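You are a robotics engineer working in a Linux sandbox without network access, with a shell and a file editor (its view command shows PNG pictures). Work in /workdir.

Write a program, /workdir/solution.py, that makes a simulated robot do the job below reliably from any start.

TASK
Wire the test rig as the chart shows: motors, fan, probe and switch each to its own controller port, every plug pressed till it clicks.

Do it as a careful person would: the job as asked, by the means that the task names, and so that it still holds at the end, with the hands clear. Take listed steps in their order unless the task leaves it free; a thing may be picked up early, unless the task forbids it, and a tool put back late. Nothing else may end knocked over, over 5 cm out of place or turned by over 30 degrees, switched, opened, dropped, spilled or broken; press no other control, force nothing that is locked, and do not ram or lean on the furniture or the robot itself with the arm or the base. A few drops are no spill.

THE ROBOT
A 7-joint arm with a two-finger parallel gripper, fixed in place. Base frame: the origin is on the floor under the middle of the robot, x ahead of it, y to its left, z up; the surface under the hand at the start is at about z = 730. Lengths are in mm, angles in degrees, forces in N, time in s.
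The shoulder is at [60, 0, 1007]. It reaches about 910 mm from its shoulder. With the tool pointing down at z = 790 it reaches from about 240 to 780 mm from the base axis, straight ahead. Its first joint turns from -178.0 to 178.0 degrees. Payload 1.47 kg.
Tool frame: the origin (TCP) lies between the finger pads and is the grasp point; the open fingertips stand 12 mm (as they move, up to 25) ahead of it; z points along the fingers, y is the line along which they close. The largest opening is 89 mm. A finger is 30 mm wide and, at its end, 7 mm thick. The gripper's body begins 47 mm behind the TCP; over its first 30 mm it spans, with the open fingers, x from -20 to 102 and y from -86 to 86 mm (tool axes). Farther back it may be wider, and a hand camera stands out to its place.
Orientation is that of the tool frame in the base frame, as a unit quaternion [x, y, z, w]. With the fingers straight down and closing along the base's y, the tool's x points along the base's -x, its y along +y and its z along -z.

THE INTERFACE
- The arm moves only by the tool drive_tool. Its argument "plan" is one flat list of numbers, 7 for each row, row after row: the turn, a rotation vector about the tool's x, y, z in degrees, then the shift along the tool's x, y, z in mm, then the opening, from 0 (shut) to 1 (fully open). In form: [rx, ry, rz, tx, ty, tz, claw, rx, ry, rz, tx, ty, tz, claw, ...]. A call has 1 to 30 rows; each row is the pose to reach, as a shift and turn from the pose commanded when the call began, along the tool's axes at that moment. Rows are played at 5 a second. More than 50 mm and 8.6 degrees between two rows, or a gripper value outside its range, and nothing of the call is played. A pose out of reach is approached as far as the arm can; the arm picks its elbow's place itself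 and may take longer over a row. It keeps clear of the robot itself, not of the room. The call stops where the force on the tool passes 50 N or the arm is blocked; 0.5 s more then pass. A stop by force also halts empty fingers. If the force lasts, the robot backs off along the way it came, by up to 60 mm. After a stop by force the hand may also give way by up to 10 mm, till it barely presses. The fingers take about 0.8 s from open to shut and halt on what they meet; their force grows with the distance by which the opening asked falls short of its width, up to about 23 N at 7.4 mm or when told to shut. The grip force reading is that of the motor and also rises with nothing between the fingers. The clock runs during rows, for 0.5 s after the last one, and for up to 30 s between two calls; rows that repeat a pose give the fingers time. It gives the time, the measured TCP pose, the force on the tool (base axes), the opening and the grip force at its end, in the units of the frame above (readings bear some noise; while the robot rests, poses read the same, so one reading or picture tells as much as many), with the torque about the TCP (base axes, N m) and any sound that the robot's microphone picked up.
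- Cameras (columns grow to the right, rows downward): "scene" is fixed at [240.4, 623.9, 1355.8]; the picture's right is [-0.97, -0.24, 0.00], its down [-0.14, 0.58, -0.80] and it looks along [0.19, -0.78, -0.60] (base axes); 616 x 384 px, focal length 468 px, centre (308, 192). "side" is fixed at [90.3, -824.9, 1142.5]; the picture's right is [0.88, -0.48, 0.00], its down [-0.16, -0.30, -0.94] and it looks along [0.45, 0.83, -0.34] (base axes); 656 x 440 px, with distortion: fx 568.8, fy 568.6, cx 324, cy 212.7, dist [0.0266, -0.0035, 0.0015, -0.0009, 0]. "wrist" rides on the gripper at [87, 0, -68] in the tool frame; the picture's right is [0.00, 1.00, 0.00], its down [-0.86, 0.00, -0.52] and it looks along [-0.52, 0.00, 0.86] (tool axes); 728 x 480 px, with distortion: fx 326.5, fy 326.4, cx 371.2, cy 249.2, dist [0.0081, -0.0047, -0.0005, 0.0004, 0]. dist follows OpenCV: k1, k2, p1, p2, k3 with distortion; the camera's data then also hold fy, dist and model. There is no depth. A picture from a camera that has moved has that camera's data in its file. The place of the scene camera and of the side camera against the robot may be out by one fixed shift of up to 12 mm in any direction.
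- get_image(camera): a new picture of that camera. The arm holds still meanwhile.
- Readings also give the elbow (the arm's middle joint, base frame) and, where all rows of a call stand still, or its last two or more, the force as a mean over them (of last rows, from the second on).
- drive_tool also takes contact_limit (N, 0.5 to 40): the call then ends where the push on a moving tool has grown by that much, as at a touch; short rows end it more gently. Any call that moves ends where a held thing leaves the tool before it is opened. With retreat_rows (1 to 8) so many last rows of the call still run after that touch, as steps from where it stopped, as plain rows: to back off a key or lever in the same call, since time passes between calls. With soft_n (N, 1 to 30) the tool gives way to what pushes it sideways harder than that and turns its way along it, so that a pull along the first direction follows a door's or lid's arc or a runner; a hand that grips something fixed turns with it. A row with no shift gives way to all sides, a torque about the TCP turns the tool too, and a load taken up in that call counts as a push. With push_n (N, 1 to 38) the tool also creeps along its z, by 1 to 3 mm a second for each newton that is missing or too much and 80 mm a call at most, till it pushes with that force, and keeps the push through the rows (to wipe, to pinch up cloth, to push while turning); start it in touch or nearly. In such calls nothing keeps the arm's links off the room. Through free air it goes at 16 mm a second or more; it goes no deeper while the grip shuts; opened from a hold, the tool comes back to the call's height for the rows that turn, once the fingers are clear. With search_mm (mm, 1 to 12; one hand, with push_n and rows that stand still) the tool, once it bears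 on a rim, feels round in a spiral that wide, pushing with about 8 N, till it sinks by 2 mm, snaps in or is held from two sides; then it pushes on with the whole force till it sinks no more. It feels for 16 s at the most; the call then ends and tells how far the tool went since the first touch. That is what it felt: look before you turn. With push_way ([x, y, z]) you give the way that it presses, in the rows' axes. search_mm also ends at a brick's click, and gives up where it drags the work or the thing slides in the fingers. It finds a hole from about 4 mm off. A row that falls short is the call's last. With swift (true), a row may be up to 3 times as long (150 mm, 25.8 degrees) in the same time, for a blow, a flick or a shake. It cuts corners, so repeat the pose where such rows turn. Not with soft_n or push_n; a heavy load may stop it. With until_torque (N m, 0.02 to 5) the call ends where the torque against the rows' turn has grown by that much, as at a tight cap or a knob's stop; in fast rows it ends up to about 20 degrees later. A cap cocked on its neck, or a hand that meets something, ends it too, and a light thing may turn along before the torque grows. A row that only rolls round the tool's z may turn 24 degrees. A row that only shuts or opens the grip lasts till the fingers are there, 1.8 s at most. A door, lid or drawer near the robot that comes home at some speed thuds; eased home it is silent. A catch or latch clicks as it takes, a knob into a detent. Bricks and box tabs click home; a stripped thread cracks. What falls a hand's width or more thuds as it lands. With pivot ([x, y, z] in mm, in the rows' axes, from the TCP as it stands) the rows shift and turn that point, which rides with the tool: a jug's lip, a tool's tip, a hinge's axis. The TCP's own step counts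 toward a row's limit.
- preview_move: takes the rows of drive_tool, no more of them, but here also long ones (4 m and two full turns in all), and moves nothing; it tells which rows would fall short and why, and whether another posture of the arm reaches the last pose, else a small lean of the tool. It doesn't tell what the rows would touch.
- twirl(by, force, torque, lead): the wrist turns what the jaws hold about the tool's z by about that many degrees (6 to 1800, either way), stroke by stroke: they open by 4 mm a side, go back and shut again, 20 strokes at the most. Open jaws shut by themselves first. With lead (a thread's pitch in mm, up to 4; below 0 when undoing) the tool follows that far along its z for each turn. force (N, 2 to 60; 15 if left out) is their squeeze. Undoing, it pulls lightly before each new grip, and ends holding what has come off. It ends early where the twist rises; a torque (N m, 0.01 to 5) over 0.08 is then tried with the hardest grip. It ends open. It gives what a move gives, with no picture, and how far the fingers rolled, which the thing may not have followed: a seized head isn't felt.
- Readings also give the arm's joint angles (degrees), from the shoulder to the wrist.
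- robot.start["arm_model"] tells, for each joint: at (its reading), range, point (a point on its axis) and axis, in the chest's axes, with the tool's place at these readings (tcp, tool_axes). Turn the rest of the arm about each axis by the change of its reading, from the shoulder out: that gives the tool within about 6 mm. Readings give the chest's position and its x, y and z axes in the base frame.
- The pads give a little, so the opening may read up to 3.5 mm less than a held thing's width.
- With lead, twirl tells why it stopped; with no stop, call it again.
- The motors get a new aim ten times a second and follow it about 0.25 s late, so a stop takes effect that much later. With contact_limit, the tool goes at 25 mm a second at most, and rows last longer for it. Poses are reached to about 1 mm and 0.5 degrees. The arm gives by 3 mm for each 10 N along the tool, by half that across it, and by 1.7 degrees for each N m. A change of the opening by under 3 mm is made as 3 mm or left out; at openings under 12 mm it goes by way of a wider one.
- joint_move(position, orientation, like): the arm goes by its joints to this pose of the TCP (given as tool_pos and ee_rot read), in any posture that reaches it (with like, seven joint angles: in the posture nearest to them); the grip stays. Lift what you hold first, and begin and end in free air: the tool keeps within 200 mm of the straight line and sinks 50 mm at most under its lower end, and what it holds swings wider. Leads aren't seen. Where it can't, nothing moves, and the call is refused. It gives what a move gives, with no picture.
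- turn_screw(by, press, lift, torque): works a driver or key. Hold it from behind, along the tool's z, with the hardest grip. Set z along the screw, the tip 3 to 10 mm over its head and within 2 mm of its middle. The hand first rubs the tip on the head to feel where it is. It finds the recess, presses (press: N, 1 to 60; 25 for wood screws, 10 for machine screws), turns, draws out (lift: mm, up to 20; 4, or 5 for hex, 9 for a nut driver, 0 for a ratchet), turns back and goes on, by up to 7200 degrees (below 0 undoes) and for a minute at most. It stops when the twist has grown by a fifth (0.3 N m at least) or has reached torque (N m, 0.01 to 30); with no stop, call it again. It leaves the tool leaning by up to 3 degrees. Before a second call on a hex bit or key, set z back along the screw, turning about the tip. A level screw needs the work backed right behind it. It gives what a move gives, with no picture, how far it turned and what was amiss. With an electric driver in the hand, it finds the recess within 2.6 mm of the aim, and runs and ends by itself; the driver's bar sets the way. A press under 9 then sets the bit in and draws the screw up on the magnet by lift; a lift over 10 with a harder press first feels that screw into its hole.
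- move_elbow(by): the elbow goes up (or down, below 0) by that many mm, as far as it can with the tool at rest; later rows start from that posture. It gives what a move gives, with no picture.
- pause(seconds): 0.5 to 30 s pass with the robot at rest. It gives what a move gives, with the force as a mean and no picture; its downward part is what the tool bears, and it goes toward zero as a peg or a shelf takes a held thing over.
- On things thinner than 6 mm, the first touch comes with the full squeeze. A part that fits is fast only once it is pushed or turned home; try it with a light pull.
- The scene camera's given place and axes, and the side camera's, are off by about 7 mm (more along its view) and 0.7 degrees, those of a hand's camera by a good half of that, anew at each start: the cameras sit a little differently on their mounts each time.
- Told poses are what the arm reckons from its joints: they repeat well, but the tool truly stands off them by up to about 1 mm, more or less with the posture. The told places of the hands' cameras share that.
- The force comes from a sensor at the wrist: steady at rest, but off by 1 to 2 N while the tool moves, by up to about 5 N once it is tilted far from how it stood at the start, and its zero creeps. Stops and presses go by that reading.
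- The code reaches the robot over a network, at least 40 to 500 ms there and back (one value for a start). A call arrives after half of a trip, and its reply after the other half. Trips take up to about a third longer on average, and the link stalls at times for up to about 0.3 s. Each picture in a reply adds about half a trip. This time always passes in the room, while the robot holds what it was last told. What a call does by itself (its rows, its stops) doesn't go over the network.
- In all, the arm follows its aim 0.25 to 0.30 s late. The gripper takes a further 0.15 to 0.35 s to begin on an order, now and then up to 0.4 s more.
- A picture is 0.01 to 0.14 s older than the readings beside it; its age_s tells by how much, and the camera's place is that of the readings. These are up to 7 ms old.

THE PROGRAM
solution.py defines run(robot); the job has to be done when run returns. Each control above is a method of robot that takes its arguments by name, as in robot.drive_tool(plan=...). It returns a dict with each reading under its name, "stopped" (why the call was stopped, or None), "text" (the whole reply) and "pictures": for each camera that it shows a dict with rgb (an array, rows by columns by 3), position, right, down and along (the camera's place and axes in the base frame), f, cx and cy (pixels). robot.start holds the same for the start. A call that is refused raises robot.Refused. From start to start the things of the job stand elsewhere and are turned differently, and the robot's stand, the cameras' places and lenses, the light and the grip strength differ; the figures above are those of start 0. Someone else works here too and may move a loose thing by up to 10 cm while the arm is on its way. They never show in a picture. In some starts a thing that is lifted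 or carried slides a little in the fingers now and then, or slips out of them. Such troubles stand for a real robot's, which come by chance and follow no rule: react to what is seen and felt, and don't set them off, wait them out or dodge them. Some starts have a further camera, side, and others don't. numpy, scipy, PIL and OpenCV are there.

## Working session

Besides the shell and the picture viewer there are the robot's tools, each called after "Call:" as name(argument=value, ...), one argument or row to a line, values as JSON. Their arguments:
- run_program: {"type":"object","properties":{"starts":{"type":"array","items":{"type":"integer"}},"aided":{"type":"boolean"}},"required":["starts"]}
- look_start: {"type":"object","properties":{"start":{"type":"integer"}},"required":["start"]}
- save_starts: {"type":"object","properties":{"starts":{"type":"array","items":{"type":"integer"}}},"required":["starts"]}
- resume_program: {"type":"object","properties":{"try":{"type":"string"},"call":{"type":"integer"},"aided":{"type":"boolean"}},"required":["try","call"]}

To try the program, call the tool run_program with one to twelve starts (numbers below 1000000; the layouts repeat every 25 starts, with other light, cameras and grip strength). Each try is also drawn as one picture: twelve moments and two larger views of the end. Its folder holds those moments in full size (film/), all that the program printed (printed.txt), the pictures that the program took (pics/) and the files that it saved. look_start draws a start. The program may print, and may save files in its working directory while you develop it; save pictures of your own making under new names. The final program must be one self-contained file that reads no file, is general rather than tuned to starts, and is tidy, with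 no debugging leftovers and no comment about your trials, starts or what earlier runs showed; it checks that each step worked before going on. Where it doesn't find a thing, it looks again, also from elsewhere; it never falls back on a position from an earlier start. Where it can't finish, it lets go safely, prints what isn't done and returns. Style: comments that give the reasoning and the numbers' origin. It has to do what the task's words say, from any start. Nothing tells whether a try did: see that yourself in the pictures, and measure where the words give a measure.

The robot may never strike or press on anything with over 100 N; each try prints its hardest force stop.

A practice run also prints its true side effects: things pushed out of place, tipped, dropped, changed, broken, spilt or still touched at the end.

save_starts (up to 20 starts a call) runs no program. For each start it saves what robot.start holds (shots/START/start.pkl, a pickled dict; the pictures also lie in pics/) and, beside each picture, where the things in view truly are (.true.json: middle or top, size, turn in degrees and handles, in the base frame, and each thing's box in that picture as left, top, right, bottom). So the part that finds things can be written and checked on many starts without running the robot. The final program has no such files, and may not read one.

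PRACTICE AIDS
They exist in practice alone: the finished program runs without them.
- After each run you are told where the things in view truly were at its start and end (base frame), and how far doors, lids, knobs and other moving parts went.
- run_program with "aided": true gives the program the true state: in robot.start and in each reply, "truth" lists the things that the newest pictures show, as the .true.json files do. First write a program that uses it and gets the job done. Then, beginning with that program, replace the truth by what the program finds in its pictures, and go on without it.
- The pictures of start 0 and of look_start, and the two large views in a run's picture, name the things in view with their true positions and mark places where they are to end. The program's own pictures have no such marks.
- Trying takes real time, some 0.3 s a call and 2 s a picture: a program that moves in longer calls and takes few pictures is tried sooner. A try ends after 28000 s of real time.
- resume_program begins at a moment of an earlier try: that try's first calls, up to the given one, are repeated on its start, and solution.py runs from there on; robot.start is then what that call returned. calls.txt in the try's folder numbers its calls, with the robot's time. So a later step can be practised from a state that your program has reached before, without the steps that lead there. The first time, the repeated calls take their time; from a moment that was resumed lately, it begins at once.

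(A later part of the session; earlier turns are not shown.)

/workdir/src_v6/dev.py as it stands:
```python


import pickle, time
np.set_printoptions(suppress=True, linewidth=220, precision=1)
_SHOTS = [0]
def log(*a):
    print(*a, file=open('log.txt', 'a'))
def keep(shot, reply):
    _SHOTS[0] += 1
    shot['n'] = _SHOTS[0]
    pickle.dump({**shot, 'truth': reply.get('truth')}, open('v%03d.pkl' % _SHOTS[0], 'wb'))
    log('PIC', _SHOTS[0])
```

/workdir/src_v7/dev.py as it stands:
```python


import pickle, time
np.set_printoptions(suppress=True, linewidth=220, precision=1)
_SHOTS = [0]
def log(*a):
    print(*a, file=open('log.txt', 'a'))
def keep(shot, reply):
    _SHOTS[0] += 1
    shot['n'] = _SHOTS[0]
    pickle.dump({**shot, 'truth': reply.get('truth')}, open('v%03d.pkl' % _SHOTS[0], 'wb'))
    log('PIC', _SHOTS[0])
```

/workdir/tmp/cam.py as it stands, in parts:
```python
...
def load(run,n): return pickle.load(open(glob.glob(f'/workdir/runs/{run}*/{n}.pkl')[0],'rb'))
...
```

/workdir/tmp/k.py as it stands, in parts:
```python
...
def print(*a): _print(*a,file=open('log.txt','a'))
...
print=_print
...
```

```bash
cd /workdir; cat src/p5* src/p6*; grep -n "def mouth_shows" -A26 src/p3*
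```

```text
# ---------------------------------------------------------------- room for the hand

def block(xs, ys, zs, spacing=12):
    """Points through a box, at most so far apart."""
    spans = [np.linspace(a, b, int(np.ceil((b - a) / spacing)) + 1) for a, b in (xs, ys, zs)]
    return np.stack(np.meshgrid(*spans), -1).reshape(-1, 3)


# The hand without its fingers, measured in the room cameras' pictures.
HAND = np.vstack([
    block((-20, 20), (-65, 65), (-93, -47)),        # linkage and body
    block((-59, -36), (-18, 18), (-135, -93)),      # box under the hand
    block((78, 113), (-14, 14), (-90, -64)),        # camera
    block((-42, 42), (-42, 42), (-260, -136))])     # wrist
TIPS = 25.0     # the nearly shut fingers end so far ahead of the TCP
FINGER = block((-15, 15), (0, 7), (-47, TIPS))
GRASP_OPENING = 30.0        # leaves 8 mm beside a plug
NARROW_OPENING = 24.0       # leaves 3 mm beside its diagonal


def obstacles(rig, standing=(), lying=()):
    """Boxes in the rig's frame: x from, x to, y from, y to, top. standing are the
    sockets that hold a plug, lying are loose plugs."""
    boxes = [(-50, 180, -172, 172, PLATE_TOP), (-33, 19, -100, 100, CONTROLLER_TOP), (104, 180, -162, 162, 32),
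             (-20, 6, -118, 118, 19),                                    # the controller's ears
             (-400, 400, 345, 900, 45), (-400, 400, -900, -470, 45)]     # other people's things
    boxes += [(104, 165, sy - 21, sy + 21, 54) for _, _, (_, sy, sz) in WIRING.values() if sz > 54]     # motors
    boxes += [(sx - 5, sx + 5, sy - 7, sy + 7, sz + 22) for sx, sy, sz in standing]
    heads = (rig.local(plug.point(-5, 0, 0)) for plug in lying)
    return boxes + [(x - 8, x + 8, y - 8, y + 8, z + 5) for x, y, z in heads]


def height_over(rig, points, boxes, margin=3):
    """How high the points are over what is under them or within the margin beside them."""
    x, y, z = np.moveaxis(rig.local(points), -1, 0)
    floor = np.zeros(x.shape)
    for x0, x1, y0, y1, top in boxes:
        floor = np.maximum(floor, top * ((x > x0 - margin) & (x < x1 + margin) & (y > y0 - margin) & (y < y1 + margin)))
    return z - floor


def clearance(rig, p, R, boxes, opening=GRASP_OPENING, margin=3):
    """Least gap between the hand and the things under it, or the chart."""
    finger = FINGER + vec(0, opening / 2, 0)
    points = p + np.vstack([HAND, finger, finger * vec(1, -1, 1)]) @ R.T
    x, y, z = rig.local(points).T
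    # The chart leans back from a foot 200 mm behind the ports; askew, its ends come nearer.
    chart = 200 - 0.2 * np.minimum(abs(y), 280) + 0.35 * z - x
    return min(height_over(rig, points, boxes, margin).min(), np.where((abs(y) < 290) & (z < 330), chart, np.inf).min())


def headroom(rig, p, R):
    """Margin for quick moves: 50 mm from anything solid. The leads arch up to 220 mm
    over the rig, but they yield, so that counts less."""
    x, y, z = rig.local(p + np.vstack([HAND[::3], FINGER]) @ R.T).T
    return min((z - 220 * ((x > -50) & (abs(y) < 200))).min() / 3, clearance(rig, p, R, obstacles(rig)) - 50)


def view_pose(target, distance, yaw, lean):
    """Tool pose that shows the target in the middle of the part of the picture which
    the fingers leave free. With lean 19 the camera is right above it."""
    R = hand_axes(plug_axes(yaw), lean)
    return target - R @ (CAMERA + distance * vec(-np.sin(np.radians(19)), 0, np.cos(np.radians(19)))), R


# A plug lies flat but goes in nose down, so one grip has to serve both. The hand
# leans 62 degrees when it picks, which lets the box under it clear the rig's plate,
# and then stands 28 degrees from upright, which keeps the camera off the rig.
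LEAN = 62.0
HEEL = vec(-15, 0, TIPS)    # the finger's corner that is lowest at the pick
HEEL_GAP = 0.6              # between that corner and the bench as the fingers shut
GRIP_AXES = hand_axes(np.eye(3), LEAN).T        # a held plug's nose, side and top in the tool's frame


def is_port(socket):
    return socket[0] == 0


def heel_range(socket):
    """How far behind a plug's shoulder the heels may be: least, best, most. The fingers'
    other corner is 14 mm further ahead and must stay off the controller, whose rims stand
    2 mm high; the devices' sockets stand free. The body ends 16 mm behind the shoulder."""
    return (12.6, 13.5, 14.6) if is_port(socket) else (9.3, 11.5, 14.0)


class Grip:
    """How a plug sits in the fingers: the heels are so far behind its shoulder, and by gap
    over the face that it lay on."""

    def __init__(self, behind, on_side, gap=HEEL_GAP):
        self.behind, self.on_side, self.gap = behind, on_side, gap
        self.width, self.height = (BODY_HEIGHT, BODY_WIDTH) if on_side else (BODY_WIDTH, BODY_HEIGHT)
        self.shoulder = HEEL + GRIP_AXES @ vec(behind, 0, self.height / 2 - gap)

    def measured(self, view, reach):
        """The grip that the view shows, within reach mm of this one; None if no plug shows."""
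        p, R = view.picture["tcp"], view.picture["tool"]
        nose, side, top = (R @ GRIP_AXES).T
        shift = band_place(view, p + R @ self.shoulder + top * self.height / 2, nose, side, reach)
        return None if shift is None else Grip(self.behind + shift, self.on_side, self.gap)

    def facings(self):
        """Where the camera may be from the socket, in degrees from the rig's x: the mouths
        are long in y, and toward the chart there is no room."""
        return (90, -90) if self.on_side else (180,)

    def seat_pose(self, rig, socket, facing):
        R = plug_axes(rig.yaw + facing, 90) @ GRIP_AXES.T
        return rig.world(socket) - R @ self.shoulder, R


def pick_pose(rig, plug, behind, roll=0.0):
    """The fingers' heels just off the ground, so far behind the plug's shoulder."""
    R = hand_axes(plug_axes(plug.yaw, 0, roll), LEAN)
    heel = plug.p - behind * heading(plug.yaw)
    raised = HEEL_GAP + (NARROW_OPENING / 2 + 7) * abs(np.sin(np.radians(roll)))
    return vec(heel[0], heel[1], rig.support(plug.middle) + raised) - R @ HEEL, R


def lift_of(rig, plug):
    """How far its cable holds the part that the fingers take off the ground."""
    return plug.point(-12, 0, 0)[2] - rig.support(plug.middle) - (BODY_WIDTH if plug.on_side else BODY_HEIGHT) / 2


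def from_above(tips, yaw, dip=0.0):
    """Tool pose with the fingertips at tips and the camera toward yaw. The wrist, 290 mm
    behind them, keeps 305 mm from the base's axis, so near the robot the hand leans outward."""
    lean = np.degrees(np.arcsin(np.clip((305 - np.hypot(*tips[:2])) / 290, 0, 0.35)))
    R = turn(lean * heading(bearing(tips) + 90)) @ hand_axes(plug_axes(yaw, dip), 0)
    return tips - TIPS * R[:, 2], R


class Pinch:
    """A grip from above, so far along a plug from its middle: on its body where there
    is room beside that, else on its nose or on the cable behind it."""

    def __init__(self, p, R, opening, along):
        self.p, self.R, self.opening, self.along = p, R, opening, along

    def flipped(self):
        return Pinch(self.p, self.R @ turn([0, 0, 180]), self.opening, self.along)


def pinches(rig, plug, boxes, scatter):
    """The pinches that fit around a plug, best first. scatter stirs up their order."""
    stations = np.arange(-50, 15.0, 2)
    on_cable, on_body = np.maximum(0, -14 - stations), abs(stations) <= BODY_LENGTH / 2
    across = (BODY_WIDTH * abs(plug.axes[2, 2]) + BODY_HEIGHT * abs(plug.axes[2, 1])) / 2
    # Behind its thick end the cable may bend away or sag, down to the ground.
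    half = np.select([on_body, stations > 0], [max(across, 5), 6], 2.5 + 0.22 * on_cable)
    line = plug.middle + np.outer(stations, plug.axes[:, 0])
    line[:, 2] = np.maximum(line[:, 2] - 0.3 * on_cable, rig.support(line) + 1.75)
    along, aside = np.mgrid[-36:19:3, -6:7:2].reshape(2, -1)
    by_body = abs(along) <= 15
    noise, options = np.random.default_rng(int(100 * scatter)), []
    tilts = {0, np.clip(plug.dip, -20, 40) * (abs(plug.dip) > 8)}
    for tilt, skew, opening in product(tilts, (0, -20, 20), (30, 24, 18, 13)):
        R = from_above(plug.middle, plug.yaw + skew, tilt)[1]
        if np.hypot(*(plug.middle - 290 * R[:, 2])[:2]) < 280:
            continue
        tips = plug.middle + np.outer(along, plug.axes[:, 0]) + np.outer(aside, R[:, 1])
        # On the body the tips stay 4 mm off the ground, so that other cables pass under them.
        tips[:, 2] = np.where(by_body, np.maximum(tips[:, 2] - 6, rig.support(plug.middle) + 3.8), tips[:, 2] - 14)
        swept = tips[:, None] + block((-15, 15), (-opening / 2 - 7, opening / 2 + 7), (0, 0), 6) @ R.T
        tight, roomy = (np.minimum(height_over(rig, swept, boxes, margin).min(1), 0) for margin in (1.5, 4))
        tips[:, 2] -= tight
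        x, y, z = np.moveaxis((line - tips[:, None]) @ R, -1, 0)
        gap = np.where(abs(x) < 17, opening / 2 - abs(y) - half, np.inf).min(1)
        # How deep the best held 6 mm of the lead lie between the pads.
        bite = np.sort(np.where(abs(x) < 14, 3 * on_body - z, -np.inf), 1)[:, -3]
        merit = (np.minimum(bite, 4) + np.minimum(gap, 5) + 3 * by_body + 2 * (roomy > tight - 1)
                 - 0.06 * abs(along) - 0.05 * abs(skew) - 0.08 * abs(tilt - plug.dip) - 0.1 * abs(aside))
        merit += scatter * noise.normal(size=len(merit))
        options += [(merit[k], Pinch(tips[k] - TIPS * R[:, 2], R, opening, along[k]))
                    for k in np.flatnonzero((bite > 1.2) & (gap > 1))]
    return [pinch for _, pinch in sorted(options, key=lambda option: -option[0])]


def carry_poses(pick, seat, top):
    """From over the pick to over the seat at the height top: nose down, then about. The
    plug draws near before it rises far, since its lead may be fast at the other end."""
    start, yaw = pick[0] + 45 * UP, bearing(pick[1][:, 2])
    about = wrap(bearing(seat[1][:, 0]) - yaw)
    turns = max(2, int(np.ceil(abs(about) / 50)))
    steps = [(0, 0, 0, 0), (0.08, 0.2, 30, 0), (0.17, 0.35, 60, 0), (0.28, 0.5, 90, 0)]
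    steps += [(0.28 + 0.72 * k / turns, min(1, 0.5 + k / turns), 90, about * k / turns) for k in range(1, turns + 1)]
    return [(vec(*(start + (seat[0] - start) * along)[:2], start[2] + (top - start[2]) * up),
             hand_axes(plug_axes(yaw + turned, dip), LEAN)) for along, up, dip, turned in steps]


# ---------------------------------------------------------------- into a socket

# Tries at a socket, in mm toward the camera and across. The mouth takes an error of
# 1 mm; along the camera's line of sight the plug's place is the less certain.
PECKS = [(-0.3, 0), (-1.8, 0), (1.2, 0), (-3.3, 0), (-0.3, 1.3), (-0.3, -1.3), (2.7, 0), (-4.8, 0),
         (-1.8, 1.3), (-1.8, -1.3), (1.2, 1.3), (1.2, -1.3), (4.2, 0), (-6.3, 0)]
ON_RIM = (0, 3.2)
TOUCH, PUSH = 5.0, 19.0     # N; a plug clicks at about 14 and slides in the fingers at about 22


class Insertion:
    """Feeling a held plug into its socket. A hard push on the rim would turn it in the
    fingers, so it first touches lightly: the mouth lets it 1.2 mm deeper than the rim."""

    def __init__(self, arm, seat, R):
        self.arm, self.seat, self.R = arm, seat, R
        self.heard = len(arm.sounds)
        self.line, self.rest = seat, arm.force[2]

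    def clicked(self):
        return self.arm.sounds[self.heard:][-1:] == ["snap"]

    def depth(self):
        """Of the nose under the rim."""
        return NOSE_LENGTH - (self.arm.p[2] - self.seat[2])

    def beside(self, toward, across):
        _, side, top = (self.R @ GRIP_AXES).T
        return self.seat + toward * top + across * side

    def back_off(self, depth):
        for _ in range(4):
            if self.depth() > depth + 0.8 and not self.clicked():
                self.arm.move(vec(*self.line[:2], self.arm.p[2] + self.depth() - depth), self.R, step=3)

    def sink(self, force, step):
        """Down till the push is that hard. The tool is steered back onto the line at
        every step, because the arm drifts sideways under load."""
        arm = self.arm
        for _ in range(14):
            if self.clicked() or arm.force[2] - self.rest > force or self.depth() > NOSE_LENGTH + 3:
                break
            arm.move(vec(*(self.line + 0.3 * (arm.p - self.line))[:2], arm.p[2] - step), self.R, hold=1)
            log("   press", (arm.p - self.line)[:2], "depth %.1f push %.1f" % (self.depth(), arm.force[2] - self.rest), arm.sounds[self.heard:])  #dev
        return self.depth()

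    def touch(self, offset, start):
        """The depth at which the nose bears on something, so far beside the seat."""
        self.back_off(start)
        self.line = self.beside(*offset)
        for _ in range(3):
            if not self.clicked():
                self.arm.move(self.line + (NOSE_LENGTH - start) * UP, self.R, hold=1)
            if np.linalg.norm((self.arm.p - self.line)[:2]) < 0.5:
                break
        depth = self.sink(TOUCH, 1.5)
        log("  touch", offset, "depth %.1f push %.1f" % (depth, self.arm.force[2] - self.rest))  #dev
        return depth

    def wipe(self, way):
        """A cable lies on the mouth: the nose pushes it off, just over the rim."""
        log("  WIPE", way)  #dev
        self.back_off(-8)
        for offset, height, step in ((way, 8, 5), (way, 1, 2), (-way, 1, 3), (-way, 8, 5)):
            self.line = self.beside(*offset)
            self.arm.move(self.line + (NOSE_LENGTH + height) * UP, self.R, step=step, contact_limit=3)

    def push(self, rim):
        """The nose has found the mouth. Once it is in, the socket keeps it straight."""
        if self.sink(PUSH, 2) > rim + 2:
            self.sink(PUSH + 7, 2)

    def run(self):
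        """True if the plug clicked."""
        wipes, rim, pushes = [vec(-11, 0), vec(0, 9)], None, 0
        for offset in PECKS:
            while rim is None:
                rim = self.touch(ON_RIM, -2.5)
                if rim < -1.5 and wipes:
                    self.wipe(wipes.pop(0))
                    rim = None
            if not -2 < rim < 3.5 or self.arm.opening < 8 or self.clicked():
                break       # the plug does not sit in the fingers as it did
            if self.touch(offset, rim - 2) > rim + 0.6:
                self.push(rim)
                rim, pushes = None, pushes + 1
            if self.clicked() or pushes == 3:
                break
        self.back_off(-3)
        log("  insertion", self.clicked(), offset, pushes)  #dev
        return self.clicked()
250:def mouth_shows(view, rig, socket):
251-    """Whether the socket is seen empty: dark all over its middle, and white before and behind."""
252-    uv = view.project(rig.world(socket + np.array([[(x, y, 0) for y in (-2, 0, 2)] for x in (-1.5, 0, 1.5, -5.8, 5.8)])))
253-    light = sample(view.light, uv)
254-    return view.clear(uv).all() and light[3:].min() - light[:3].max() > 0.5
255-
256-
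257-def white_balance(view, rig):
258-    """Channel gains that make the device labels neutral."""
259-    points = np.array([(79 + dx, socket[1] + dy, PLATE_TOP) for _, _, socket in WIRING.values()
260-                       for dx in range(-8, 9, 2) for dy in range(-22, 23, 2)])
261-    uv = view.project(rig.world(points))
262-    uv = uv[view.clear(uv)]
263-    rgb = np.stack([sample(view.rgb[..., c], uv) for c in range(3)], 1)
264-    white = np.median(rgb[rgb.sum(1) >= np.percentile(rgb.sum(1), 60)], 0)
265-    return white.mean() / white
```

```bash
cd /workdir; ls -d tries/* 2>/dev/null | tail -5; cat raw.py ev.py evs.sh; bash evs.sh 028 88 | cut -c1-170 | tail -60
```

```text
import sys,re
run,s,lo,hi=map(int,sys.argv[1:5]); t=0; q=len(sys.argv)>5
for l in open(f'runs/{run:03d}_start{s}/log.txt'):
    m=re.match(r'   t(\d+) ',l)
    if m: t=int(m[1])
    if lo<=t<=hi:
        l=re.sub(r' +',' ',l.rstrip()).replace('[ ','[').replace(' ]',']')
        if not q: l=re.sub(r' q \[.*?\]','',l)
        l=l.replace('the push on the tool grew by','+').replace('contact force','')
        print(l[:150])
import sys,re
run,s=sys.argv[1:3]; lo,hi=(map(int,sys.argv[3:5]) if len(sys.argv)>3 else (0,9999))
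t=pic=0; out=[]; filled=0
for l in open(f'runs/{int(run):03d}_start{s}/log.txt'):
    l=l.rstrip()
    m=re.match(r'   t(\d+) ',l)
    if m:
        t=int(m[1])
        if "pop" in l and lo<=t<=hi: out.append((t,pic,'POP'))
        if "force" in l and lo<=t<=hi and re.search(r'passed|over 50|50 N',l): out.append((t,pic,'FORCE STOP'))
        continue
    if l.startswith('PIC '): pic=int(l[4:]); continue
    if not lo<=t<=hi: continue
    l=re.sub(r'<(\w\w\w)\w* \[.*?\] (.*?) s[\d.]+>',r'\1 \2',l)
    l=re.sub(r'(\d)\.\d*',r'\1',l) if l.startswith(('LAY','PICK','DRAW')) else l
    l=re.sub(r' +',' ',l).replace('[ ','[').replace(' ]',']').replace('d-0','d0').replace('r-0','r0').replace(' d0','').replace(' r0','').replace(' along 0 op 30','')
    if l.startswith('SEEN'):
        _,k,seen,n=(l.split(' ')+[''])[:4]
        if len(seen)+int(n or 0)==12: continue
    if l.startswith('SEATED'): l='OK'
    if l.startswith('WIRE'):
        pass
        l=l.split()[1].upper()
    elif l.startswith(' pinched'):
        w=float(l.split()[-1])
        if 13.3<w<14.7: continue
        l='w%.1f'%w
    elif not re.match(r' *(LAY|BED|UNWEAVE|BUG|PICK|OK|TROUBLE|DRAW|HOOKED|WIPE|HEMMED|SEEN|insertion False)',l): continue
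    l=re.sub(r' \((\d+), -?\d+, \d+\)',lambda m:' port' if m[1]=='0' else ' dev',l)
    l=l[:100].replace('TROUBLE','!!').replace(' plug','').replace('the ','')
    if out and out[-1][2].startswith(l) and l!='OK': out[-1]=(*out[-1][:2],out[-1][2]+'+'); continue
    out.append((t,pic,l))
print(' | '.join(l if l=='OK' or l.isupper() and l!='POP' else f'{t} p{p} {l}' for t,p,l in out))
r=$1; shift; for s in "$@"; do echo "== $s"; python ev.py $r $s | sed 's/ PICK / P /g; s/ p[0-9]* P [a-z]* y[-0-9]*\( d[-0-9]*\)\?\( r[-0-9]*\)\? \[[-0-9 ]*\] \(port\|dev\) | OK/ ok/g; s/np.float64//g; s/| [0-9]* p[0-9]*  BED gap[^|]*| OK/bed ok/g'; done
== 88
HEIGHT | 59 ok | 171 p27 LAY blu y119 d4 r1 [-114 185 4] -> -128 [-185 -318 5] | 246 ok | END | 359 ok | HEMMED | 469 p56 LAY yel y112 d-3 [-152 140 4] -> -127 [-185 -293
```

```bash
cd /workdir; sed -n 262,284p src/p7*; cat tmp/t75.py; cat build.py ed.py
```

```text
        options = pinches(self.rig, plug, boxes, scatter)[:150]
        ways = (options, map(Pinch.flipped, options))
        return [pinch for way in ways for pinch in islice(
            (pinch for pinch in way if clearance(self.rig, pinch.p, pinch.R, boxes, pinch.opening, 1) > -0.5), 1)]

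    def lay_poses(self, plug, pinch, spot, anchor):
        """From over the pinch out to the front of the rig, on to over the spot, as far
        out as the lead reaches, and down."""
        x, y, _ = self.rig.local(pinch.p)
        high = max(pinch.p[2] + 25, BENCH_Z + (120 if x > -70 else 80))
        out, end = self.rig.world((-160 if x > -70 else x, y, 0)), spot.middle + pinch.along * spot.axes[:, 0]
        yaw = bearing(pinch.R[:, 0])
        about = wrap(spot.yaw + 180 * (abs(wrap(yaw - plug.yaw)) > 90) - yaw)
        far = end
        if anchor and not (self.spots and np.linalg.norm(spot.p - plug.p) < NEAR):
            behind = self.rig.world(anchor)
            far = behind + (TAUT + pinch.along) * heading(bearing(end - behind))
        stations = [((pinch.p + out) / 2, high - TIPS, 0)] if x > -70 else []
        stations += [(out + (end - out) * k / 3, high - TIPS, (k + 1) / 4) for k in range(4)]
        stations += [(far, BENCH_Z + 55, 1), (end, BENCH_Z, 1)]
        return ([(vec(*pinch.p[:2], z), pinch.R) for z in (pinch.p[2] + 110, pinch.p[2], high)]
                + [from_above(vec(*p[:2], z), yaw + about * turned) for p, z, turned in stations])

import glob,re,numpy as np
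# largest force read during the carry of each plug
R=[]
for f in sorted(glob.glob('/workdir/runs/02[1378]_start*/log.txt')):
    cur=None; state=0
    for l in open(f):
        if l.startswith('PICK'):
            m=re.search(r'> \[(.*?)\] \((\d+), (-?\d+)',l); cur=[0,f.split('/')[3],np.array(m[1].split(),float).round()[:2].tolist(),m[2],m[3],'',0]; R.append(cur); state=0
        elif cur and 'band' in l and state in (0,1) : state=1; first=True
        elif cur and ('rig offset' in l or l.startswith('TROUBLE')): state=2
        elif cur and state==1 and (m:=re.match(r'   t(\d+) \[(.*?)\] F \[(.*?)\]',l)):
            p=np.array(m[2].split(),float); F=np.array(m[3].split(),float)
            if p[2]>790 and np.linalg.norm(F)>cur[0]: cur[0]=round(np.linalg.norm(F),1); cur[6]=(m[1],F.tolist())
            if 'pop' in l: cur[5]='POP'
R.sort(key=lambda r:-r[0])
print(len(R),np.percentile([r[0] for r in R],[50,90,95,99]))
for r in R[:14]: print(*r)
print([ (r[1],r[2],r[0],r[5]) for r in R if r[3]!='0' and r[2][0]>-60])
print([r for r in R if r[5]])
import sys,re,glob
# usage: build.py final | build.py [extra.py ...]
parts=sorted(glob.glob('/workdir/src/p[0-9]*.py'))
src=[open(p).read() for p in parts]
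if sys.argv[1:]==['final']:
    s=''.join(l for l in ''.join(src).splitlines(True) if not l.rstrip().endswith('#dev'))
else:
    s=src[0]+open('/workdir/src/dev.py').read()+''.join(src[1:])+''.join('\n\n'+open(f).read() for f in sys.argv[1:])
open('/workdir/solution.py','w').write(s)
compile(s,'solution.py','exec');print(len(s.splitlines()),'lines')
def sub(f,a,b,n=1):
    p='/workdir/src/'+f+'.py'
    import glob; p=glob.glob('/workdir/src/'+f+'*.py')[0]
    s=open(p).read(); assert s.count(a)>=1,(f,a[:60]); assert n==0 or s.count(a)==n,(f,a[:60],s.count(a))
    open(p,'w').write(s.replace(a,b))
def between(f,a,b,new):
    import glob; p=glob.glob('/workdir/src/'+f+'*.py')[0]
    s=open(p).read(); i=s.index(a); j=s.index(b,i) if b else len(s)
    open(p,'w').write(s[:i]+new+s[j:])
```

```bash
cd /workdir; bash evs.sh 028 88 96; grep -n "pop" runs/028_start88/log.txt runs/028_start96/log.txt | cut -c1-200; python tmp/t75.py | cut -c1-900
```

```text
== 88
HEIGHT | 59 ok | 171 p27 LAY blu y119 d4 r1 [-114 185 4] -> -128 [-185 -318 5] | 246 ok | END | 359 ok | HEMMED | 469 p56 LAY yel y112 d-3 [-152 140 4] -> -127 [-185 -293 5] | 542 ok | COOLING | 655 p73 LAY red y-90 d-1 [-211 -221 3] -> -81 [-171 -292 5] | 703 p78 P red y-83 d7 [-171 -292 5] port bed ok | 784 p82 POP | 818 p90 !! red does not show from near | 848 p95 SEEN 0 aaaaaadd 5 | 868 p98 P red y51 d-9 r-37 [-174 -16 8] dev | 903 p100  BED gap 2.5 force 32 open 10.1 -> 10.1 | 904 p101 !! red cannot reach its socket in this grip | HEMMED | 926 p104 LAY red y41 d-12 r-76 [-162 -34 9] along -9 op 30 -> -132 [-204 -244 5] | 946 p106 w10.4 | 990 p109 LAY red y-79 d-8 r89 [-196 -274 6] -> -115 [-126 -292 5] | 1010 p111 w10.1 | 1049 p114 LAY red y-55 d-3 r88 [-119 -319 7] -> -105 [-67 -267 5] | 1074 p116 w10.1 | 1112 p119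 P red y-59 d-6 r89 [-54 -285 6] dev | 1146 p121  BED gap 0.6 force 33 open 10.1 -> 10.1 | 1147 p122 !! red cannot reach its socket in this grip | 1166 ok | 1270 p134 SEEN 0 aaaaaad 6 | EXTRUDER | 1288 ok | 1400 p146 SEEN 0 aaaaad 7 | 1414 ok | 1511 p158 SEEN 0 aaaad 8 | GANTRY | 1526 p161 LAY bla y144 d1 r1 [33 -250 4] -> 100 [-128 137 5] | 1604 p168 SEEN 0 aaaaad 8 | 1619 ok | 1711 p180 SEEN 0 aaad 9 | 1726 ok | 1820 p192 SEEN 0 aad 10 | BED | 1835 p195 !! found no way to lay black out+++ | 1936 p216 SEEN 1 aad 10 | 1959 p219 LAY bla y-173 d1 r1 [92 263 4] -> -100 [-128 -162 5] | 2060 p233 SEEN 1 aad 10 | 2083 p236 LAY bla y62 d1 [-39 196 4] along 3 op 24 -> 101 [-168 217 5] | 2139 ok | 2225 p250 SEEN 0 ad 11 | 2237 p253 LAY bla y-98 d-1 [-106 -171 4] -> -127 [-185 -168 5] | 2292 ok | 2386 p267 SEEN 0 d 12
== 96
HEIGHT | 48 p14 P blu y-85 d2 [-61 -255 4] port | 70 p17 !! blue cannot reach its socket in this grip | 90 ok | 180 p32 LAY blu y121 d5 r2 [-116 189 5] -> -128 [-185 -318 5] | 248 ok | END | 344 ok | 440 ok | COOLING | 538 ok | 625 ok | EXTRUDER | 726 ok | 829 ok | GANTRY | 923 p121 LAY bla y-177 r1 [113 -196 4] along 0 op 24 -> 100 [-128 102 5] | 1017 p131 P bla y107 d-2 r-30 [-133 95 7] port bed ok | 1128 p143 P bla y-98 r17 [28 -282 6] dev | 1159 p145  BED gap 0.8 force 22 open 14.4 -> 13.9 | 1170 p146 POP | OK | 1238 p159 SEEN 1 aa 8 | BED | 1262 p162 LAY bla y180 d-3 r2 [117 218 4] -> -160 [-122 -167 5] | 1342 p169 SEEN 0 aa 8 | 1355 p172 LAY bla y89 d3 r-27 [-63 187 8] along 6 op 30 -> 117 [-166 192 5] | 1375 p174 w16.8 | 1405 ok | 1483 p186 SEEN 0 a 9 | 1494 p189 P bla y-117 d10 r-89 [-126 -167 7] dev | 1519 p191  BED gap 2.5 force 32 open 10.1 -> 10.1 bed ok | SEEN 0 10 | END | 1599 p199 !! a was not seen | SEEN 1 10 | 1631 p211 !! a was not seen | SEEN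 2 10 | 1679 p223 !! a was not seen | SEEN 3 10 | 1726 p235 !! a was not seen | SEEN 4 10 | 1784 p247 !! a was not seen | 1804 p247 !! no could be brought home in socket at port | SEEN 0 10
runs/028_start88/log.txt:679:   t784 [510.8 -28.  898.2] F [ 1.3  0.3 -0.1] op 14.0 q [-53 -16  54 149 104  17  35] pop 
runs/028_start96/log.txt:1207:   t1170 [598.4   1.3 970. ] F [-0.1  0.2  0.2] op 13.9 q [-91 -40  82 126  63  46 137] pop, pop 
562 [1.35 2.9  3.5  4.1 ]
11.5 028_start96 [28.0, -283.0] 122 -84 POP ('1169', [-1.3, 1.5, -11.3])
9.9 021_start17 [-128.0, -13.0] 122 84 POP ('2232', [-0.7, 7.5, 6.4])
8.1 027_start81 [-177.0, -149.0] 0 -16  ('843', [-8.1, 0.1, 0.3])
4.3 028_start90 [-178.0, -174.0] 122 28  ('1603', [2.5, -0.8, 3.4])
4.1 028_start85 [-127.0, -296.0] 122 84  ('833', [-2.7, 3.0, -0.4])
4.1 028_start90 [-124.0, -283.0] 0 -80  ('289', [2.2, -0.1, 3.5])
4.1 028_start90 [-229.0, -158.0] 0 -16  ('808', [2.2, -0.2, 3.4])
4.0 023_start37 [-238.0, -218.0] 122 84  ('1263', [-1.5, -1.6, 3.3])
4.0 028_start85 [-88.0, -346.0] 122 -140  ('566', [-2.2, 3.3, -0.1])
4.0 028_start85 [-194.0, -180.0] 122 -84  ('1343', [-2.6, 3.0, -0.4])
3.9 028_start85 [-130.0, -278.0] 0 -16  ('672', [-2.8, 2.7, -0.1])
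3.8 023_start30 [-128.0, 102.0] 0 48  ('1319', [-2.8, -1.5, 2.0])
3.8 028_start85 [-187.0, -251.0] 122 140  ('1045', [-2.1, 3.1, -0.4])
3.8 028_start85 [-190.0, -168.0] 122 28  ('1713', [-2.3, 3.0, -0.3])
[('028_start96', [28.0, -283.0], np.float64(11.5), 'POP'), ('028_start88', [-57.0, -285.0], np.float64(2.5), ''), ('023_start31', [-51.0, 229.0], np.float64(1.7), ''), ('027_start77', [-50.0, 264.0], np.float64(1.0), ''), ('028_start97', [-45.0, -300.0], np.float64(1.0), ''), ('021_start22', [-45.0, -299.0], np.float64(0.9), ''), ('021_start16', [-37.0, -373.0], 0, ''), ('028_start88', [-54.0, -285.0], 0, '')]
[[np.float64(11.5), '028_start96', [28.0, -283.0], '122', '-84', 'POP', ('1169', [-1.3, 1.5, -11.3])], [np.float64(9.9), '021_start17', [-128.0, -13.0], '122', '84', 'POP', ('2232', [-0.7, 7.5, 6.4])]]
```

```bash
cd /workdir; python raw.py 028 88 755 850 q | cut -c1-130 | tail -48; echo; python raw.py 028 96 1160 1176 q | cut -c1-130; python raw.py 027 81 836 850 q| cut -c1-130
```

```text
SEEN 0 aaaaaad 5
 plug <red [284.3 -24.1 737.8] y-111 d2 r16 s1.00> [-163.5 -9.4 7.8] 2
 plug <black [277.5 -200.8 734.7] y-92 d1 r-2 s0.93> [-170.4 -186.2 4.7] 4
 plug <black [288.7 221. 735.1] y88 d1 r-1 s1.00> [-159. 235.6 5.1] 2
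 plug <black [545. 205.7 734.3] y-173 d1 r-2 s1.00> [97.3 220.3 4.3] 2
 plug <black [481.5 -265.2 734.9] y144 d3 r4 s0.99> [33.6 -250.6 4.9] 2
 plug <black [539.8 249.3 734.4] y-174 d1 r-1 s1.00> [92.1 263.9 4.4] 2
 plug <black [455.9 -300.5 735.2] y145 d2 r3 s0.97> [8. -285.9 5.2] 2
travel 1 19
 t813 [216.6 34.9 904.3] F [0.5 0.4 -0.6] op 14.0 q [50 -94 -28 176 -34 93 51]
PIC 88
travel 1 19
 t816 [210.3 -75.4 904.3] F [0.6 0.6 -0.9] op 14.0 q [4 -92 -31 176 -32 88 5]
PIC 89
travel 1 11
 t818 [293.9 -24.7 904.7] F [0.4 0.3 -0.7] op 14.0 q [26 -64 -33 169 -33 67 24]
PIC 90
TROUBLE the red plug does not show from near
 t826 [293.2 -24.4 771.2] F [0.7 0.5 -0.7] op 14.0 q [23 -28 -50 178 -54 23 30] stopped in row 15: the force on the tool changed b
 t828 [293.2 -24.5 771.3] F [0.7 0.3 -0.6] op 22.7 q [23 -28 -50 178 -54 23 30]
 t832 [292.8 -24.6 860.6] F [0.6 0.5 -0.7] op 22.7 q [23 -59 -38 174 -39 57 24]
 t834 [292.7 -24.5 860.3] F [0.6 0.4 -0.6] op 0.0 q [23 -59 -38 174 -39 57 24]
travel 1 1
 t836 [367.8 -34.3 1042.5] F [0.9 0.1 -0.2] op 0.0 q [27 -56 -24 149 -25 67 16]
PIC 91
travel 1 13
 t839 [422.1 -244.8 1011.4] F [1.1 0.4 0.] op 0.0 q [-46 -24 4 142 34 42 -64]
PIC 92
travel 1 7
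 t843 [422.2 185.1 1011.5] F [1.1 0.3 0.] op 0.0 q [44 -32 -10 148 -36 42 57]
PIC 93
travel 1 9
 t845 [281. 125.3 967.7] F [0.6 0.5 -0.5] op 0.0 q [49 -58 -11 161 -19 68 48]
PIC 94
travel 1 35
 t848 [280.7 -195.1 968.1] F [0.5 0.5 -0.5] op 0.0 q [0 -57 -39 154 -29 67 -18]
PIC 95
SEEN 0 aaaaaadd 5
 plug <black [277.4 -200.9 734.3] y-93 d2 r-2 s0.93> [-170.5 -186.2 4.3] 4
 plug <black [455.8 -300.4 735.7] y145 d4 r3 s0.97> [7.9 -285.8 5.7] 2
 plug <black [288.7 220.8 735.2] y88 d1 r-1 s1.00> [-159. 235.4 5.2] 2
 plug <black [481.4 -265.1 735.3] y144 d4 r3 s0.99> [33.6 -250.5 5.3] 2
 plug <black [545.3 206.1 733.7] y-173 d2 r-1 s1.00> [97.6 220.7 3.7] 2
 plug <black [540.1 249.8 733.8] y-174 d2 r-1 s1.00> [92.4 264.4 3.8] 2
 plug <red [273.3 -29.8 738.6] y51 d-7 r-35 s0.83> [-174.5 -15.1 8.6] 4
 plug <red [289.7 -18.3 737.1] y-48 d-18 r-42 s0.99> [-158.1 -3.6 7.1] 2
travel 1 7
refused [60.1 -105.3 -31.2 176. -38.2 105.2 58.5]

 t1160 [527.7 -178.2 755.8] F [4.6 -1.5 11.1] op 13.9 q [14 44 -15 108 -54 66 146]
PIC 146
 band 0.9 0.96
 t1162 [523.3 -177.4 795.4] F [-0.1 0.2 0.2] op 13.9 q [15 38 -16 110 -53 69 142]
 t1163 [526.9 -178.5 800.6] F [-0.7 0.5 0.6] op 13.9 q [26 40 -27 111 -48 64 139]
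 t1164 [532.7 -163.4 834.5] F [-1. 0.2 0.9] op 13.9 q [18 22 -27 118 -29 50 117]
 t1166 [538.7 -148.1 860.1] F [-0.5 0. 0.3] op 13.9 q [-22 14 6 119 -4 48 91]
 t1167 [547.1 -127.9 885.2] F [-0.4 -0.1 0.] op 13.9 q [-49 17 25 114 24 58 66]
 t1169 [572.1 -62.2 965.6] F [-1.3 1.5 -11.3] op 13.9 q [-60 -2 46 125 34 44 106]
 t1170 [598.4 1.3 970.] F [-0.1 0.2 0.2] op 13.9 q [-91 -40 82 126 63 46 137] pop, pop
 t1175 [597.8 0.7 864.1] F [-0.5 0.2 0.7] op 13.9 q [-103 -40 102 129 79 34 126]
 t837 [422.2 -94.5 800.6] F [-0.4 0.2 0.1] op 13.9 q [21 22 -7 134 -57 71 156]
 t838 [422.9 -93.4 799.6] F [-0.3 0.4 0.2] op 13.6 q [32 23 -18 134 -54 68 154]
 t840 [434.9 -84.6 814.9] F [-1.2 0.3 -0.1] op 13.6 q [21 5 -20 142 -42 48 132]
 t841 [449.1 -75.6 825.7] F [-0.8 0.3 0.3] op 13.6 q [14 0 -24 143 -3 37 90]
 t843 [449.4 -69.8 826.8] F [-8.1 0.1 0.3] op 13.6 q [10 3 -28 140 28 45 58] the held thing left the tool; the commanded pose i
TROUBLE the arm met something on its way
 t847 [448.5 -70.1 768.2] F [-0.8 -0.7 1.] op 13.9 q [8 13 -25 140 40 38 48] stopped in row 7: the force on the tool changed by
 t848 [448.5 -69.8 768.2] F [-0.7 -0.3 0.4] op 23.2 q [8 13 -25 140 40 38 48]
```

```bash
cd /workdir; python raw.py 028 88 755 795 q | cut -c1-130 | tail -22; grep -n "t77[0-9] \|t78[0-4] " runs/028_start88/calls.txt | head -0; ls runs/028_start88 | head; python - <<'E'
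import glob,re
# how often did the rise after a click end short?
for f in sorted(glob.glob('/workdir/runs/02[1378]_start*/log.txt')):
    L=open(f).read().splitlines()
    for i,l in enumerate(L):
        if l.startswith('SEATED'):
            zs=[]
            for m in L[i+1:i+30]:
                k=re.match(r'   t(\d+) \[(.*?)\].* op ([\d.]+)',m)
                if k:
                    if float(k[3])<15: break
                    zs.append((k[1],float(k[2].split()[2])))
                elif not m.startswith('HOOK'): break
            if zs and zs[-1][1]<965: print(f.split('/')[3],l,zs)
E
```

```text
 touch (-0.3, 0) depth 1.7 push 6.0
 t773 [427.3 -31.1 803.7] F [-0.3 -3.3 8.4] op 14.0 q [-40 1 44 148 142 -4 40]
 press [-0.1 -0.7] depth 2.9 push 8.5 []
 t774 [427.2 -31.1 802.9] F [-1.7 -4.2 12.7] op 14.0 q [-38 1 41 147 145 -4 37]
 press [-0.2 -0.7] depth 3.7 push 12.8 []
 t775 [427.9 -30.6 800.4] F [0.1 -4.4 7.2] op 14.0 q [-36 3 39 146 147 -5 34] snap
 press [0.5 -0.2] depth 6.2 push 7.3 ['snap']
 insertion True (-0.3, 0) 1
SEATED (0, -16, 40) 180
 t778 [427.9 -30.6 800.4] F [0.8 0.3 0.1] op 24.1 q [-36 2 39 146 147 -5 34]
 t779 [427.7 -29.5 800.6] F [1.2 0.3 -0.2] op 24.1 q [-46 2 50 148 139 -5 44]
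 t782 [428.4 -30.2 801.4] F [1.2 0.1 -0.3] op 14.0 q [-47 2 52 148 138 -5 45]
travel 1 0
refused [-5.6 -50.5 -1.9 150.4 1. 61.2 -7.4]
 t784 [510.8 -28. 898.2] F [1.3 0.3 -0.1] op 14.0 q [-53 -16 54 149 104 17 35] pop
 t787 [512.5 15.8 980.5] F [0.8 0.1 -0.8] op 14.0 q [-48 -30 43 148 78 39 15]
 t789 [450.4 24.7 1022.8] F [1.1 0.3 -1.] op 14.0 q [-25 -38 19 149 41 48 1]
 t791 [367.9 -34.1 1042.6] F [0.9 0.7 -0.3] op 14.0 q [-18 -51 7 150 11 62 -16]
PIC 83
travel 1 14
refused [-46.7 -23.7 4.8 141.8 34.9 42.3 -64.1]
 t794 [415.4 -118.4 1033.4] F [1.2 0.3 -0.5] op 14.0 q [-17 -38 -6 147 12 49 -32]
calls.txt
film
film.png
log.txt
pics
printed.txt
solution.py
v001.pkl
v002.pkl
v003.pkl
027_start91 SEATED (0, -80, 40) 180 [('878', 799.4), ('883', 910.3)]
028_start85 SEATED (122, 84, 34) 180 [('881', 788.9), ('890', 964.9)]
028_start88 SEATED (0, -16, 40) 180 [('778', 800.4), ('779', 800.6)]
```

```bash
cd /workdir; grep -n " 77[5-9]\.\| 78[0-4]\." runs/028_start88/calls.txt | cut -c1-300; python raw.py 028 88 735 772 q | grep "^ t" | cut -c1-130 | head -24; python raw.py 027 91 872 890 q | cut -c1-170; python raw.py 028 85 880 895 q | cut -c1-170; python - <<'E'
import pickle
d=pickle.load(open('/workdir/shots/0/start.pkl','rb')); print(d['arm_model']['range'])
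E
```

```text
400:400 775.1 s drive_tool
401:401 778.2 s drive_tool
402:402 779.3 s drive_tool
403:403 781.5 s drive_tool
404:404 784.2 s drive_tool
 t735 [274.4 -287. 755.3] F [5.3 -2.1 9.3] op 14.0 q [74 -37 -116 167 -136 86 157]
 t737 [272.1 -286.6 797.] F [2.1 -0.1 1.2] op 14.0 q [54 -27 -93 169 -128 75 153]
 t738 [274.4 -287.3 799.7] F [1.8 -0.2 1.1] op 14.0 q [52 -37 -94 171 -132 84 148]
 t740 [286.9 -266.9 815.7] F [0.9 0. 0.4] op 14.0 q [19 -30 -67 163 -96 43 114]
 t743 [301. -244. 826.6] F [0.2 0.3 -1.] op 14.0 q [15 -21 -63 153 -33 39 62]
 t745 [317.6 -215.3 837.2] F [-0.1 0.2 -1.8] op 14.0 q [18 13 -69 133 27 70 14]
 t747 [372.3 -123. 874.7] F [0.3 0.1 -1.2] op 14.0 q [-11 -21 -24 157 29 43 76]
 t750 [427.5 -30.6 874.2] F [1. 0.3 0.] op 14.0 q [-37 -28 43 164 63 17 129]
 t752 [427. -30.3 844.5] F [1.6 0.4 -0.5] op 14.0 q [-32 -17 41 163 75 7 117]
 t754 [427.8 -30.9 813.9] F [0.8 0.3 -0.1] op 14.0 q [-31 -5 41 156 103 -2 86]
 t755 [427.7 -30.8 814.1] F [1. 0.3 -0.1] op 14.0 q [-31 -5 41 156 103 -2 86]
 t757 [426.5 -34. 808.8] F [1.1 0.3 0.] op 14.0 q [-36 -2 44 153 120 -2 68]
 t758 [427.3 -33.4 809.] F [0.9 0.1 -0.2] op 14.0 q [-37 -2 44 152 121 -3 66]
 t759 [427.4 -33.1 807.1] F [0.8 0.3 0.1] op 14.0 q [-37 -2 44 152 123 -3 64]
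 t760 [426.4 -34.2 806.6] F [1.1 -0.2 2.] op 14.0 q [-37 -2 44 152 120 -2 67]
 t762 [426.7 -33.8 806.6] F [-3.6 -0.8 10.] op 14.0 q [-37 -1 44 151 124 -4 63]
 touch (0, 3.2) depth 0.0 push 10.1
 t763 [427.9 -33.6 806.6] F [1. 0.4 -0.3] op 14.0 q [-37 -1 44 151 124 -3 62]
 t764 [427.1 -32.7 808.2] F [1. 0.1 -0.2] op 14.0 q [-36 -2 43 152 120 -3 68]
 t765 [427.4 -31. 808.5] F [0.9 0.6 -0.3] op 14.0 q [-35 -2 43 153 117 -2 71]
 t766 [427.5 -30.4 809.1] F [0.8 0. -0.2] op 14.0 q [-35 -2 44 152 120 -3 68]
 t768 [428. -29.7 807.8] F [1.1 0.3 -0.1] op 14.0 q [-37 -1 44 151 124 -3 62]
 t769 [427.4 -31. 806.5] F [2.6 -1.3 0.2] op 14.0 q [-38 -1 45 151 126 -4 60]
 t770 [427.3 -31.3 806.] F [2.6 -2.4 1.7] op 14.0 q [-37 -1 44 151 124 -3 63]
 t872 [429.1 -44.6 802.5] F [-4.5 -1.4 14.7] op 14.0 q [-42 1 46 150 128 -3 55]
 press [1.1 -0.1] depth 3.6 push 15.3 []
 t873 [429.5 -44.6 802.] F [-3.9 -2.6 18.] op 14.0 q [-42 1 45 149 131 -3 52]
 press [1.5 -0.1] depth 4.1 push 18.6 []
 t874 [428.9 -44.5 799.4] F [1.4 -2. 11.4] op 14.0 q [-41 2 43 149 133 -2 48] snap
 press [0.9 -0.] depth 6.7 push 12.0 ['snap']
 insertion True (-0.3, 0) 1
SEATED (0, -80, 40) 180
 t878 [428.9 -44.5 799.4] F [0.2 0. -0.4] op 24.1 q [-40 2 43 149 134 -2 48]
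 t883 [427.8 -44.4 910.3] F [0.1 -0.1 -0.8] op 24.1 q [-44 -38 42 162 58 31 131]
 t885 [427.8 -44.3 910.2] F [0.1 0.1 -0.8] op 0.0 q [-44 -38 42 162 58 31 131]
travel 1 0
 t889 [368. 16.2 1042.6] F [0.1 -0.1 -0.6] op 0.0 q [33 -55 -20 150 -24 66 25]
PIC 92
travel 1 12
 t881 [650.2 170.1 788.9] F [-0.7 -0.8 0.7] op 24.0 q [64 45 -45 113 65 16 154]
 t890 [651. 169.7 964.9] F [-0.5 -0.9 0.5] op 24.0 q [83 37 -76 109 44 41 170]
 t892 [651. 169.7 964.7] F [-0.7 -0.8 0.4] op 0.0 q [83 37 -76 109 44 41 170]
travel 2 -7
[[-175.0, 175.0], [-116.0, 118.0], [-175.0, 175.0], [-3.0, 181.0], [-175.0, 175.0], [-95.0, 178.0], [-175.0, 175.0]]
```

```bash
cd /workdir; cat tmp/t25.py tmp/dv.py; cat src/dev.py; cat res.py; sed -n 1,60p src/p3*
```

```text
from dv import *
from fake import Fake
from multiprocessing import Pool
def calib6(run,s):
    V=[View(shot(run,s,k)) for k in range(1,7)]; rig,m,e=calibrate(V,find_rig(V[0])); return rig,m,white_balance(V[0],rig)
def _c(a):
    r,m,g=calib6(*a); return np.r_[r.origin,r.yaw],m,g
def cal(run,s):
    f=f'/workdir/tmp/cal_{run}_{s}.pkl'
    if not os.path.exists(f): pickle.dump(_c((run,s)),open(f,'wb'))
    r,m,g=pickle.load(open(f,'rb')); return Rig(*r),m,g
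def overviews(run,s):
    L=open(f'/workdir/runs/{run:03d}_start{s}/log.txt').read().splitlines(); out=[];last=0;filled=[];first=0
    for l in L:
        if l.startswith('PIC '): last=int(l.split()[1])
        if l.startswith('SEATED'): filled=filled+[eval(l[7:l.index(')')+1])]
        if l.startswith('SEEN'): out.append((last,filled,l[5:]))
    return out
def job_for(run,s,last,n=5):
    filled=[o[1] for o in overviews(run,s) if o[0]==last][0]
    j=Job(Fake(s%25)); j.rig,j.mount,j.gain=cal(run,s); j.filled=list(filled)
    V=[View(shot(run,s,k),j.mount,j.gain) for k in range(last-n+1,last+1)]
    xs,ys=j.rig.plan_axes()
    j.plugs=find_plugs(V,j.rig,filled,xs[:-110],ys,740,False); j.cables,j.room=bench_maps(V,j.rig); j.arm.q=NEUTRAL.copy(); j.V=V; return j
if __name__=='__main__':
    for s,last,colour,name in ((14,52,'yellow','end switch'),(14,205,'red','cooling fan')):
        j=job_for(21,s,last); print(j.rig.origin)
        _,anchor,socket=WIRING[name]
        plug=j.loose(colour)[0]; print(plug,j.rig.local(plug.middle))
        op=j.pinches(plug,0); print(len(op))
        j.spots=[]
        sp=list(j.free_spots(plug,socket,anchor)); print('spots',len(sp),[(j.rig.local(p.middle)[:2].round(),round(p.yaw)) for p in sp[:8]])
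        g=Grip(heel_range(socket)[1],False); seat=g.seat_pose(j.rig,socket,180)
        print('clear',clearance(j.rig,*seat,obstacles(j.rig,j.filled),g.width), j.kinematics.postures([seat],NEUTRAL))
import glob,pickle,time,sys,os
exec(''.join(open(p).read() for p in sorted(glob.glob('/workdir/src/p[0-9]*.py'))))
from mont import *
np.set_printoptions(suppress=True,linewidth=200,precision=1)
def log(*a): pass
def shot(run,start,n): return pickle.load(open(f'/workdir/runs/{run:03d}_start{start}/v{n:03d}.pkl','rb'))
def calib(run,s):
    V=[View(shot(run,s,k)) for k in range(1,6)]; rig,m,e=calibrate(V,find_rig(V[0])); return rig,m,white_balance(V[0],rig)


import pickle, time
np.set_printoptions(suppress=True, linewidth=220, precision=1)
_SHOTS = [0]
def log(*a):
    print(*a, file=open('log.txt', 'a'))
def keep(shot, reply):
    _SHOTS[0] += 1
    shot['n'] = _SHOTS[0]
    pickle.dump({**shot, 'truth': reply.get('truth')}, open('v%03d.pkl' % _SHOTS[0], 'wb'))
    log('PIC', _SHOTS[0])

MODEL = {'at': [-103.58, -41.63, 60.68, 116.08, 35.4, 87.94, 127.94], 'range': [[-175.0, 175.0], [-116.0, 118.0], [-175.0, 175.0], [-3.0, 181.0], [-175.0, 175.0], [-95.0, 178.0], [-175.0, 175.0]], 'point': [[60.0, 0.0, 0.0], [60.0, 0.0, 0.0], [105.7, 189.2, 219.0], [145.7, 159.8, 236.1], [393.3, -84.0, 286.7], [393.3, -84.0, 286.7], [440.0, -143.9, 189.7]], 'axis': [[0.0, 0.0, 1.0], [0.972, -0.2348, 0.0], [0.156, 0.6458, 0.7474], [0.629, 0.5185, -0.5793], [0.6155, -0.7873, -0.0364], [0.7878, 0.6159, -0.0004], [-0.0007, 0.0001, -1.0]], 'slides': [False, False, False, False, False, False, False], 'tcp': [439.9, -143.8, 39.9], 'tool_axes': [[-1.0, -0.0014, 0.0007], [-0.0014, 1.0, 0.0001], [-0.0007, 0.0001, -1.0]]}
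def resumed(robot, rig, mount, gain, filled=()):
    robot.start.setdefault("arm_model", MODEL)
    job = Job(robot); job.rig, job.mount, job.gain, job.filled = Rig(*rig), vec(*mount), vec(*gain), list(filled)
    return job


# ---------------------------------------------------------------- pictures

class View:
    """A picture with its camera, corrected by the calibrated mount error."""

    def __init__(self, picture, mount=np.zeros(6), gain=np.ones(3)):
        self.picture = picture
        self.rgb = picture["rgb"].astype(np.float32) * gain.astype(np.float32)
        # Only white is light in all three channels; the log cancels shadows.
        self.light = np.log(self.rgb.min(2) + 20)
        self.slopes = [gaussian_filter(self.rgb.min(2), 0.8, order=order) for order in ((0, 1), (1, 0))]
        self.f = vec(picture["f"], picture.get("fy", picture["f"]))
        self.centre = vec(picture["cx"], picture["cy"])
        self.dist = np.array(picture.get("dist", np.zeros(5)), float)
        told = np.c_[picture["right"], picture["down"], picture["along"]]
        self.told = Rotation.from_matrix(told).as_matrix()
        self.set_mount(mount)

    def set_mount(self, mount):
        self.position = self.picture["position"] + self.told @ mount[:3]
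        self.R = self.told @ turn(mount[3:])

    def project(self, points):
        q = (points - self.position) @ self.R
        depth = np.maximum(q[..., 2], 1.0)
        # The lens model only holds near the picture, so far points are clipped.
        x, y = np.clip(q[..., 0] / depth, -2, 2), np.clip(q[..., 1] / depth, -2, 2)
        k1, k2, p1, p2, k3 = self.dist
        r2 = x * x + y * y
        k = 1 + r2 * (k1 + r2 * (k2 + r2 * k3))
        xd = x * k + 2 * p1 * x * y + p2 * (r2 + 2 * x * x)
        yd = y * k + p1 * (r2 + 2 * y * y) + 2 * p2 * x * y
        return np.stack([xd, yd], -1) * self.f + self.centre

    def ray(self, pixel):
        K = np.array([[self.f[0], 0, self.centre[0]], [0, self.f[1], self.centre[1]], [0, 0, 1]])
        x, y = cv2.undistortPoints(np.array(pixel, float).reshape(1, 1, 2), K, self.dist).ravel()
        return unit(self.R @ vec(x, y, 1))

    def clear(self, uv, margin=6):
        """Pixels inside the picture that the fingers do not hide. Their outline
        was read off pictures; the linkage flares out from row 385 on."""
        u, v = uv[..., 0], uv[..., 1]
        h, w = self.rgb.shape[:2]
        opening = self.picture["opening"]
        aside = abs(u - self.project(self.picture["tcp"])[0])
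        fingers = (v > 272) & (aside > 1.15 * opening - 4) & (aside < 62 + 1.3 * (opening + np.maximum(0, v - 385)))
        return (u > margin) & (u < w - margin) & (v > margin) & (v < h - margin) & ~fingers

    def plan(self, image, xs, ys, z):
        """The image as a plan of the level z: rows follow xs, columns ys."""
        # The map is smooth, so every eighth cell is projected and the rest interpolated.
        X, Y = np.meshgrid(*(c[0] + (c[1] - c[0]) * np.arange(-0.5 - 4, len(c) + 12, 8) for c in (xs, ys)), indexing="ij")
        uv = self.project(np.stack([X, Y, np.full(X.shape, z)], -1)).astype(np.float32)
        uv = cv2.resize(uv, None, fx=8, fy=8)[8:8 + len(xs), 8:8 + len(ys)]
        plan = cv2.remap(image, uv[..., 0], uv[..., 1], cv2.INTER_LINEAR, borderMode=cv2.BORDER_REPLICATE)
        return plan, self.clear(uv, 1)
```

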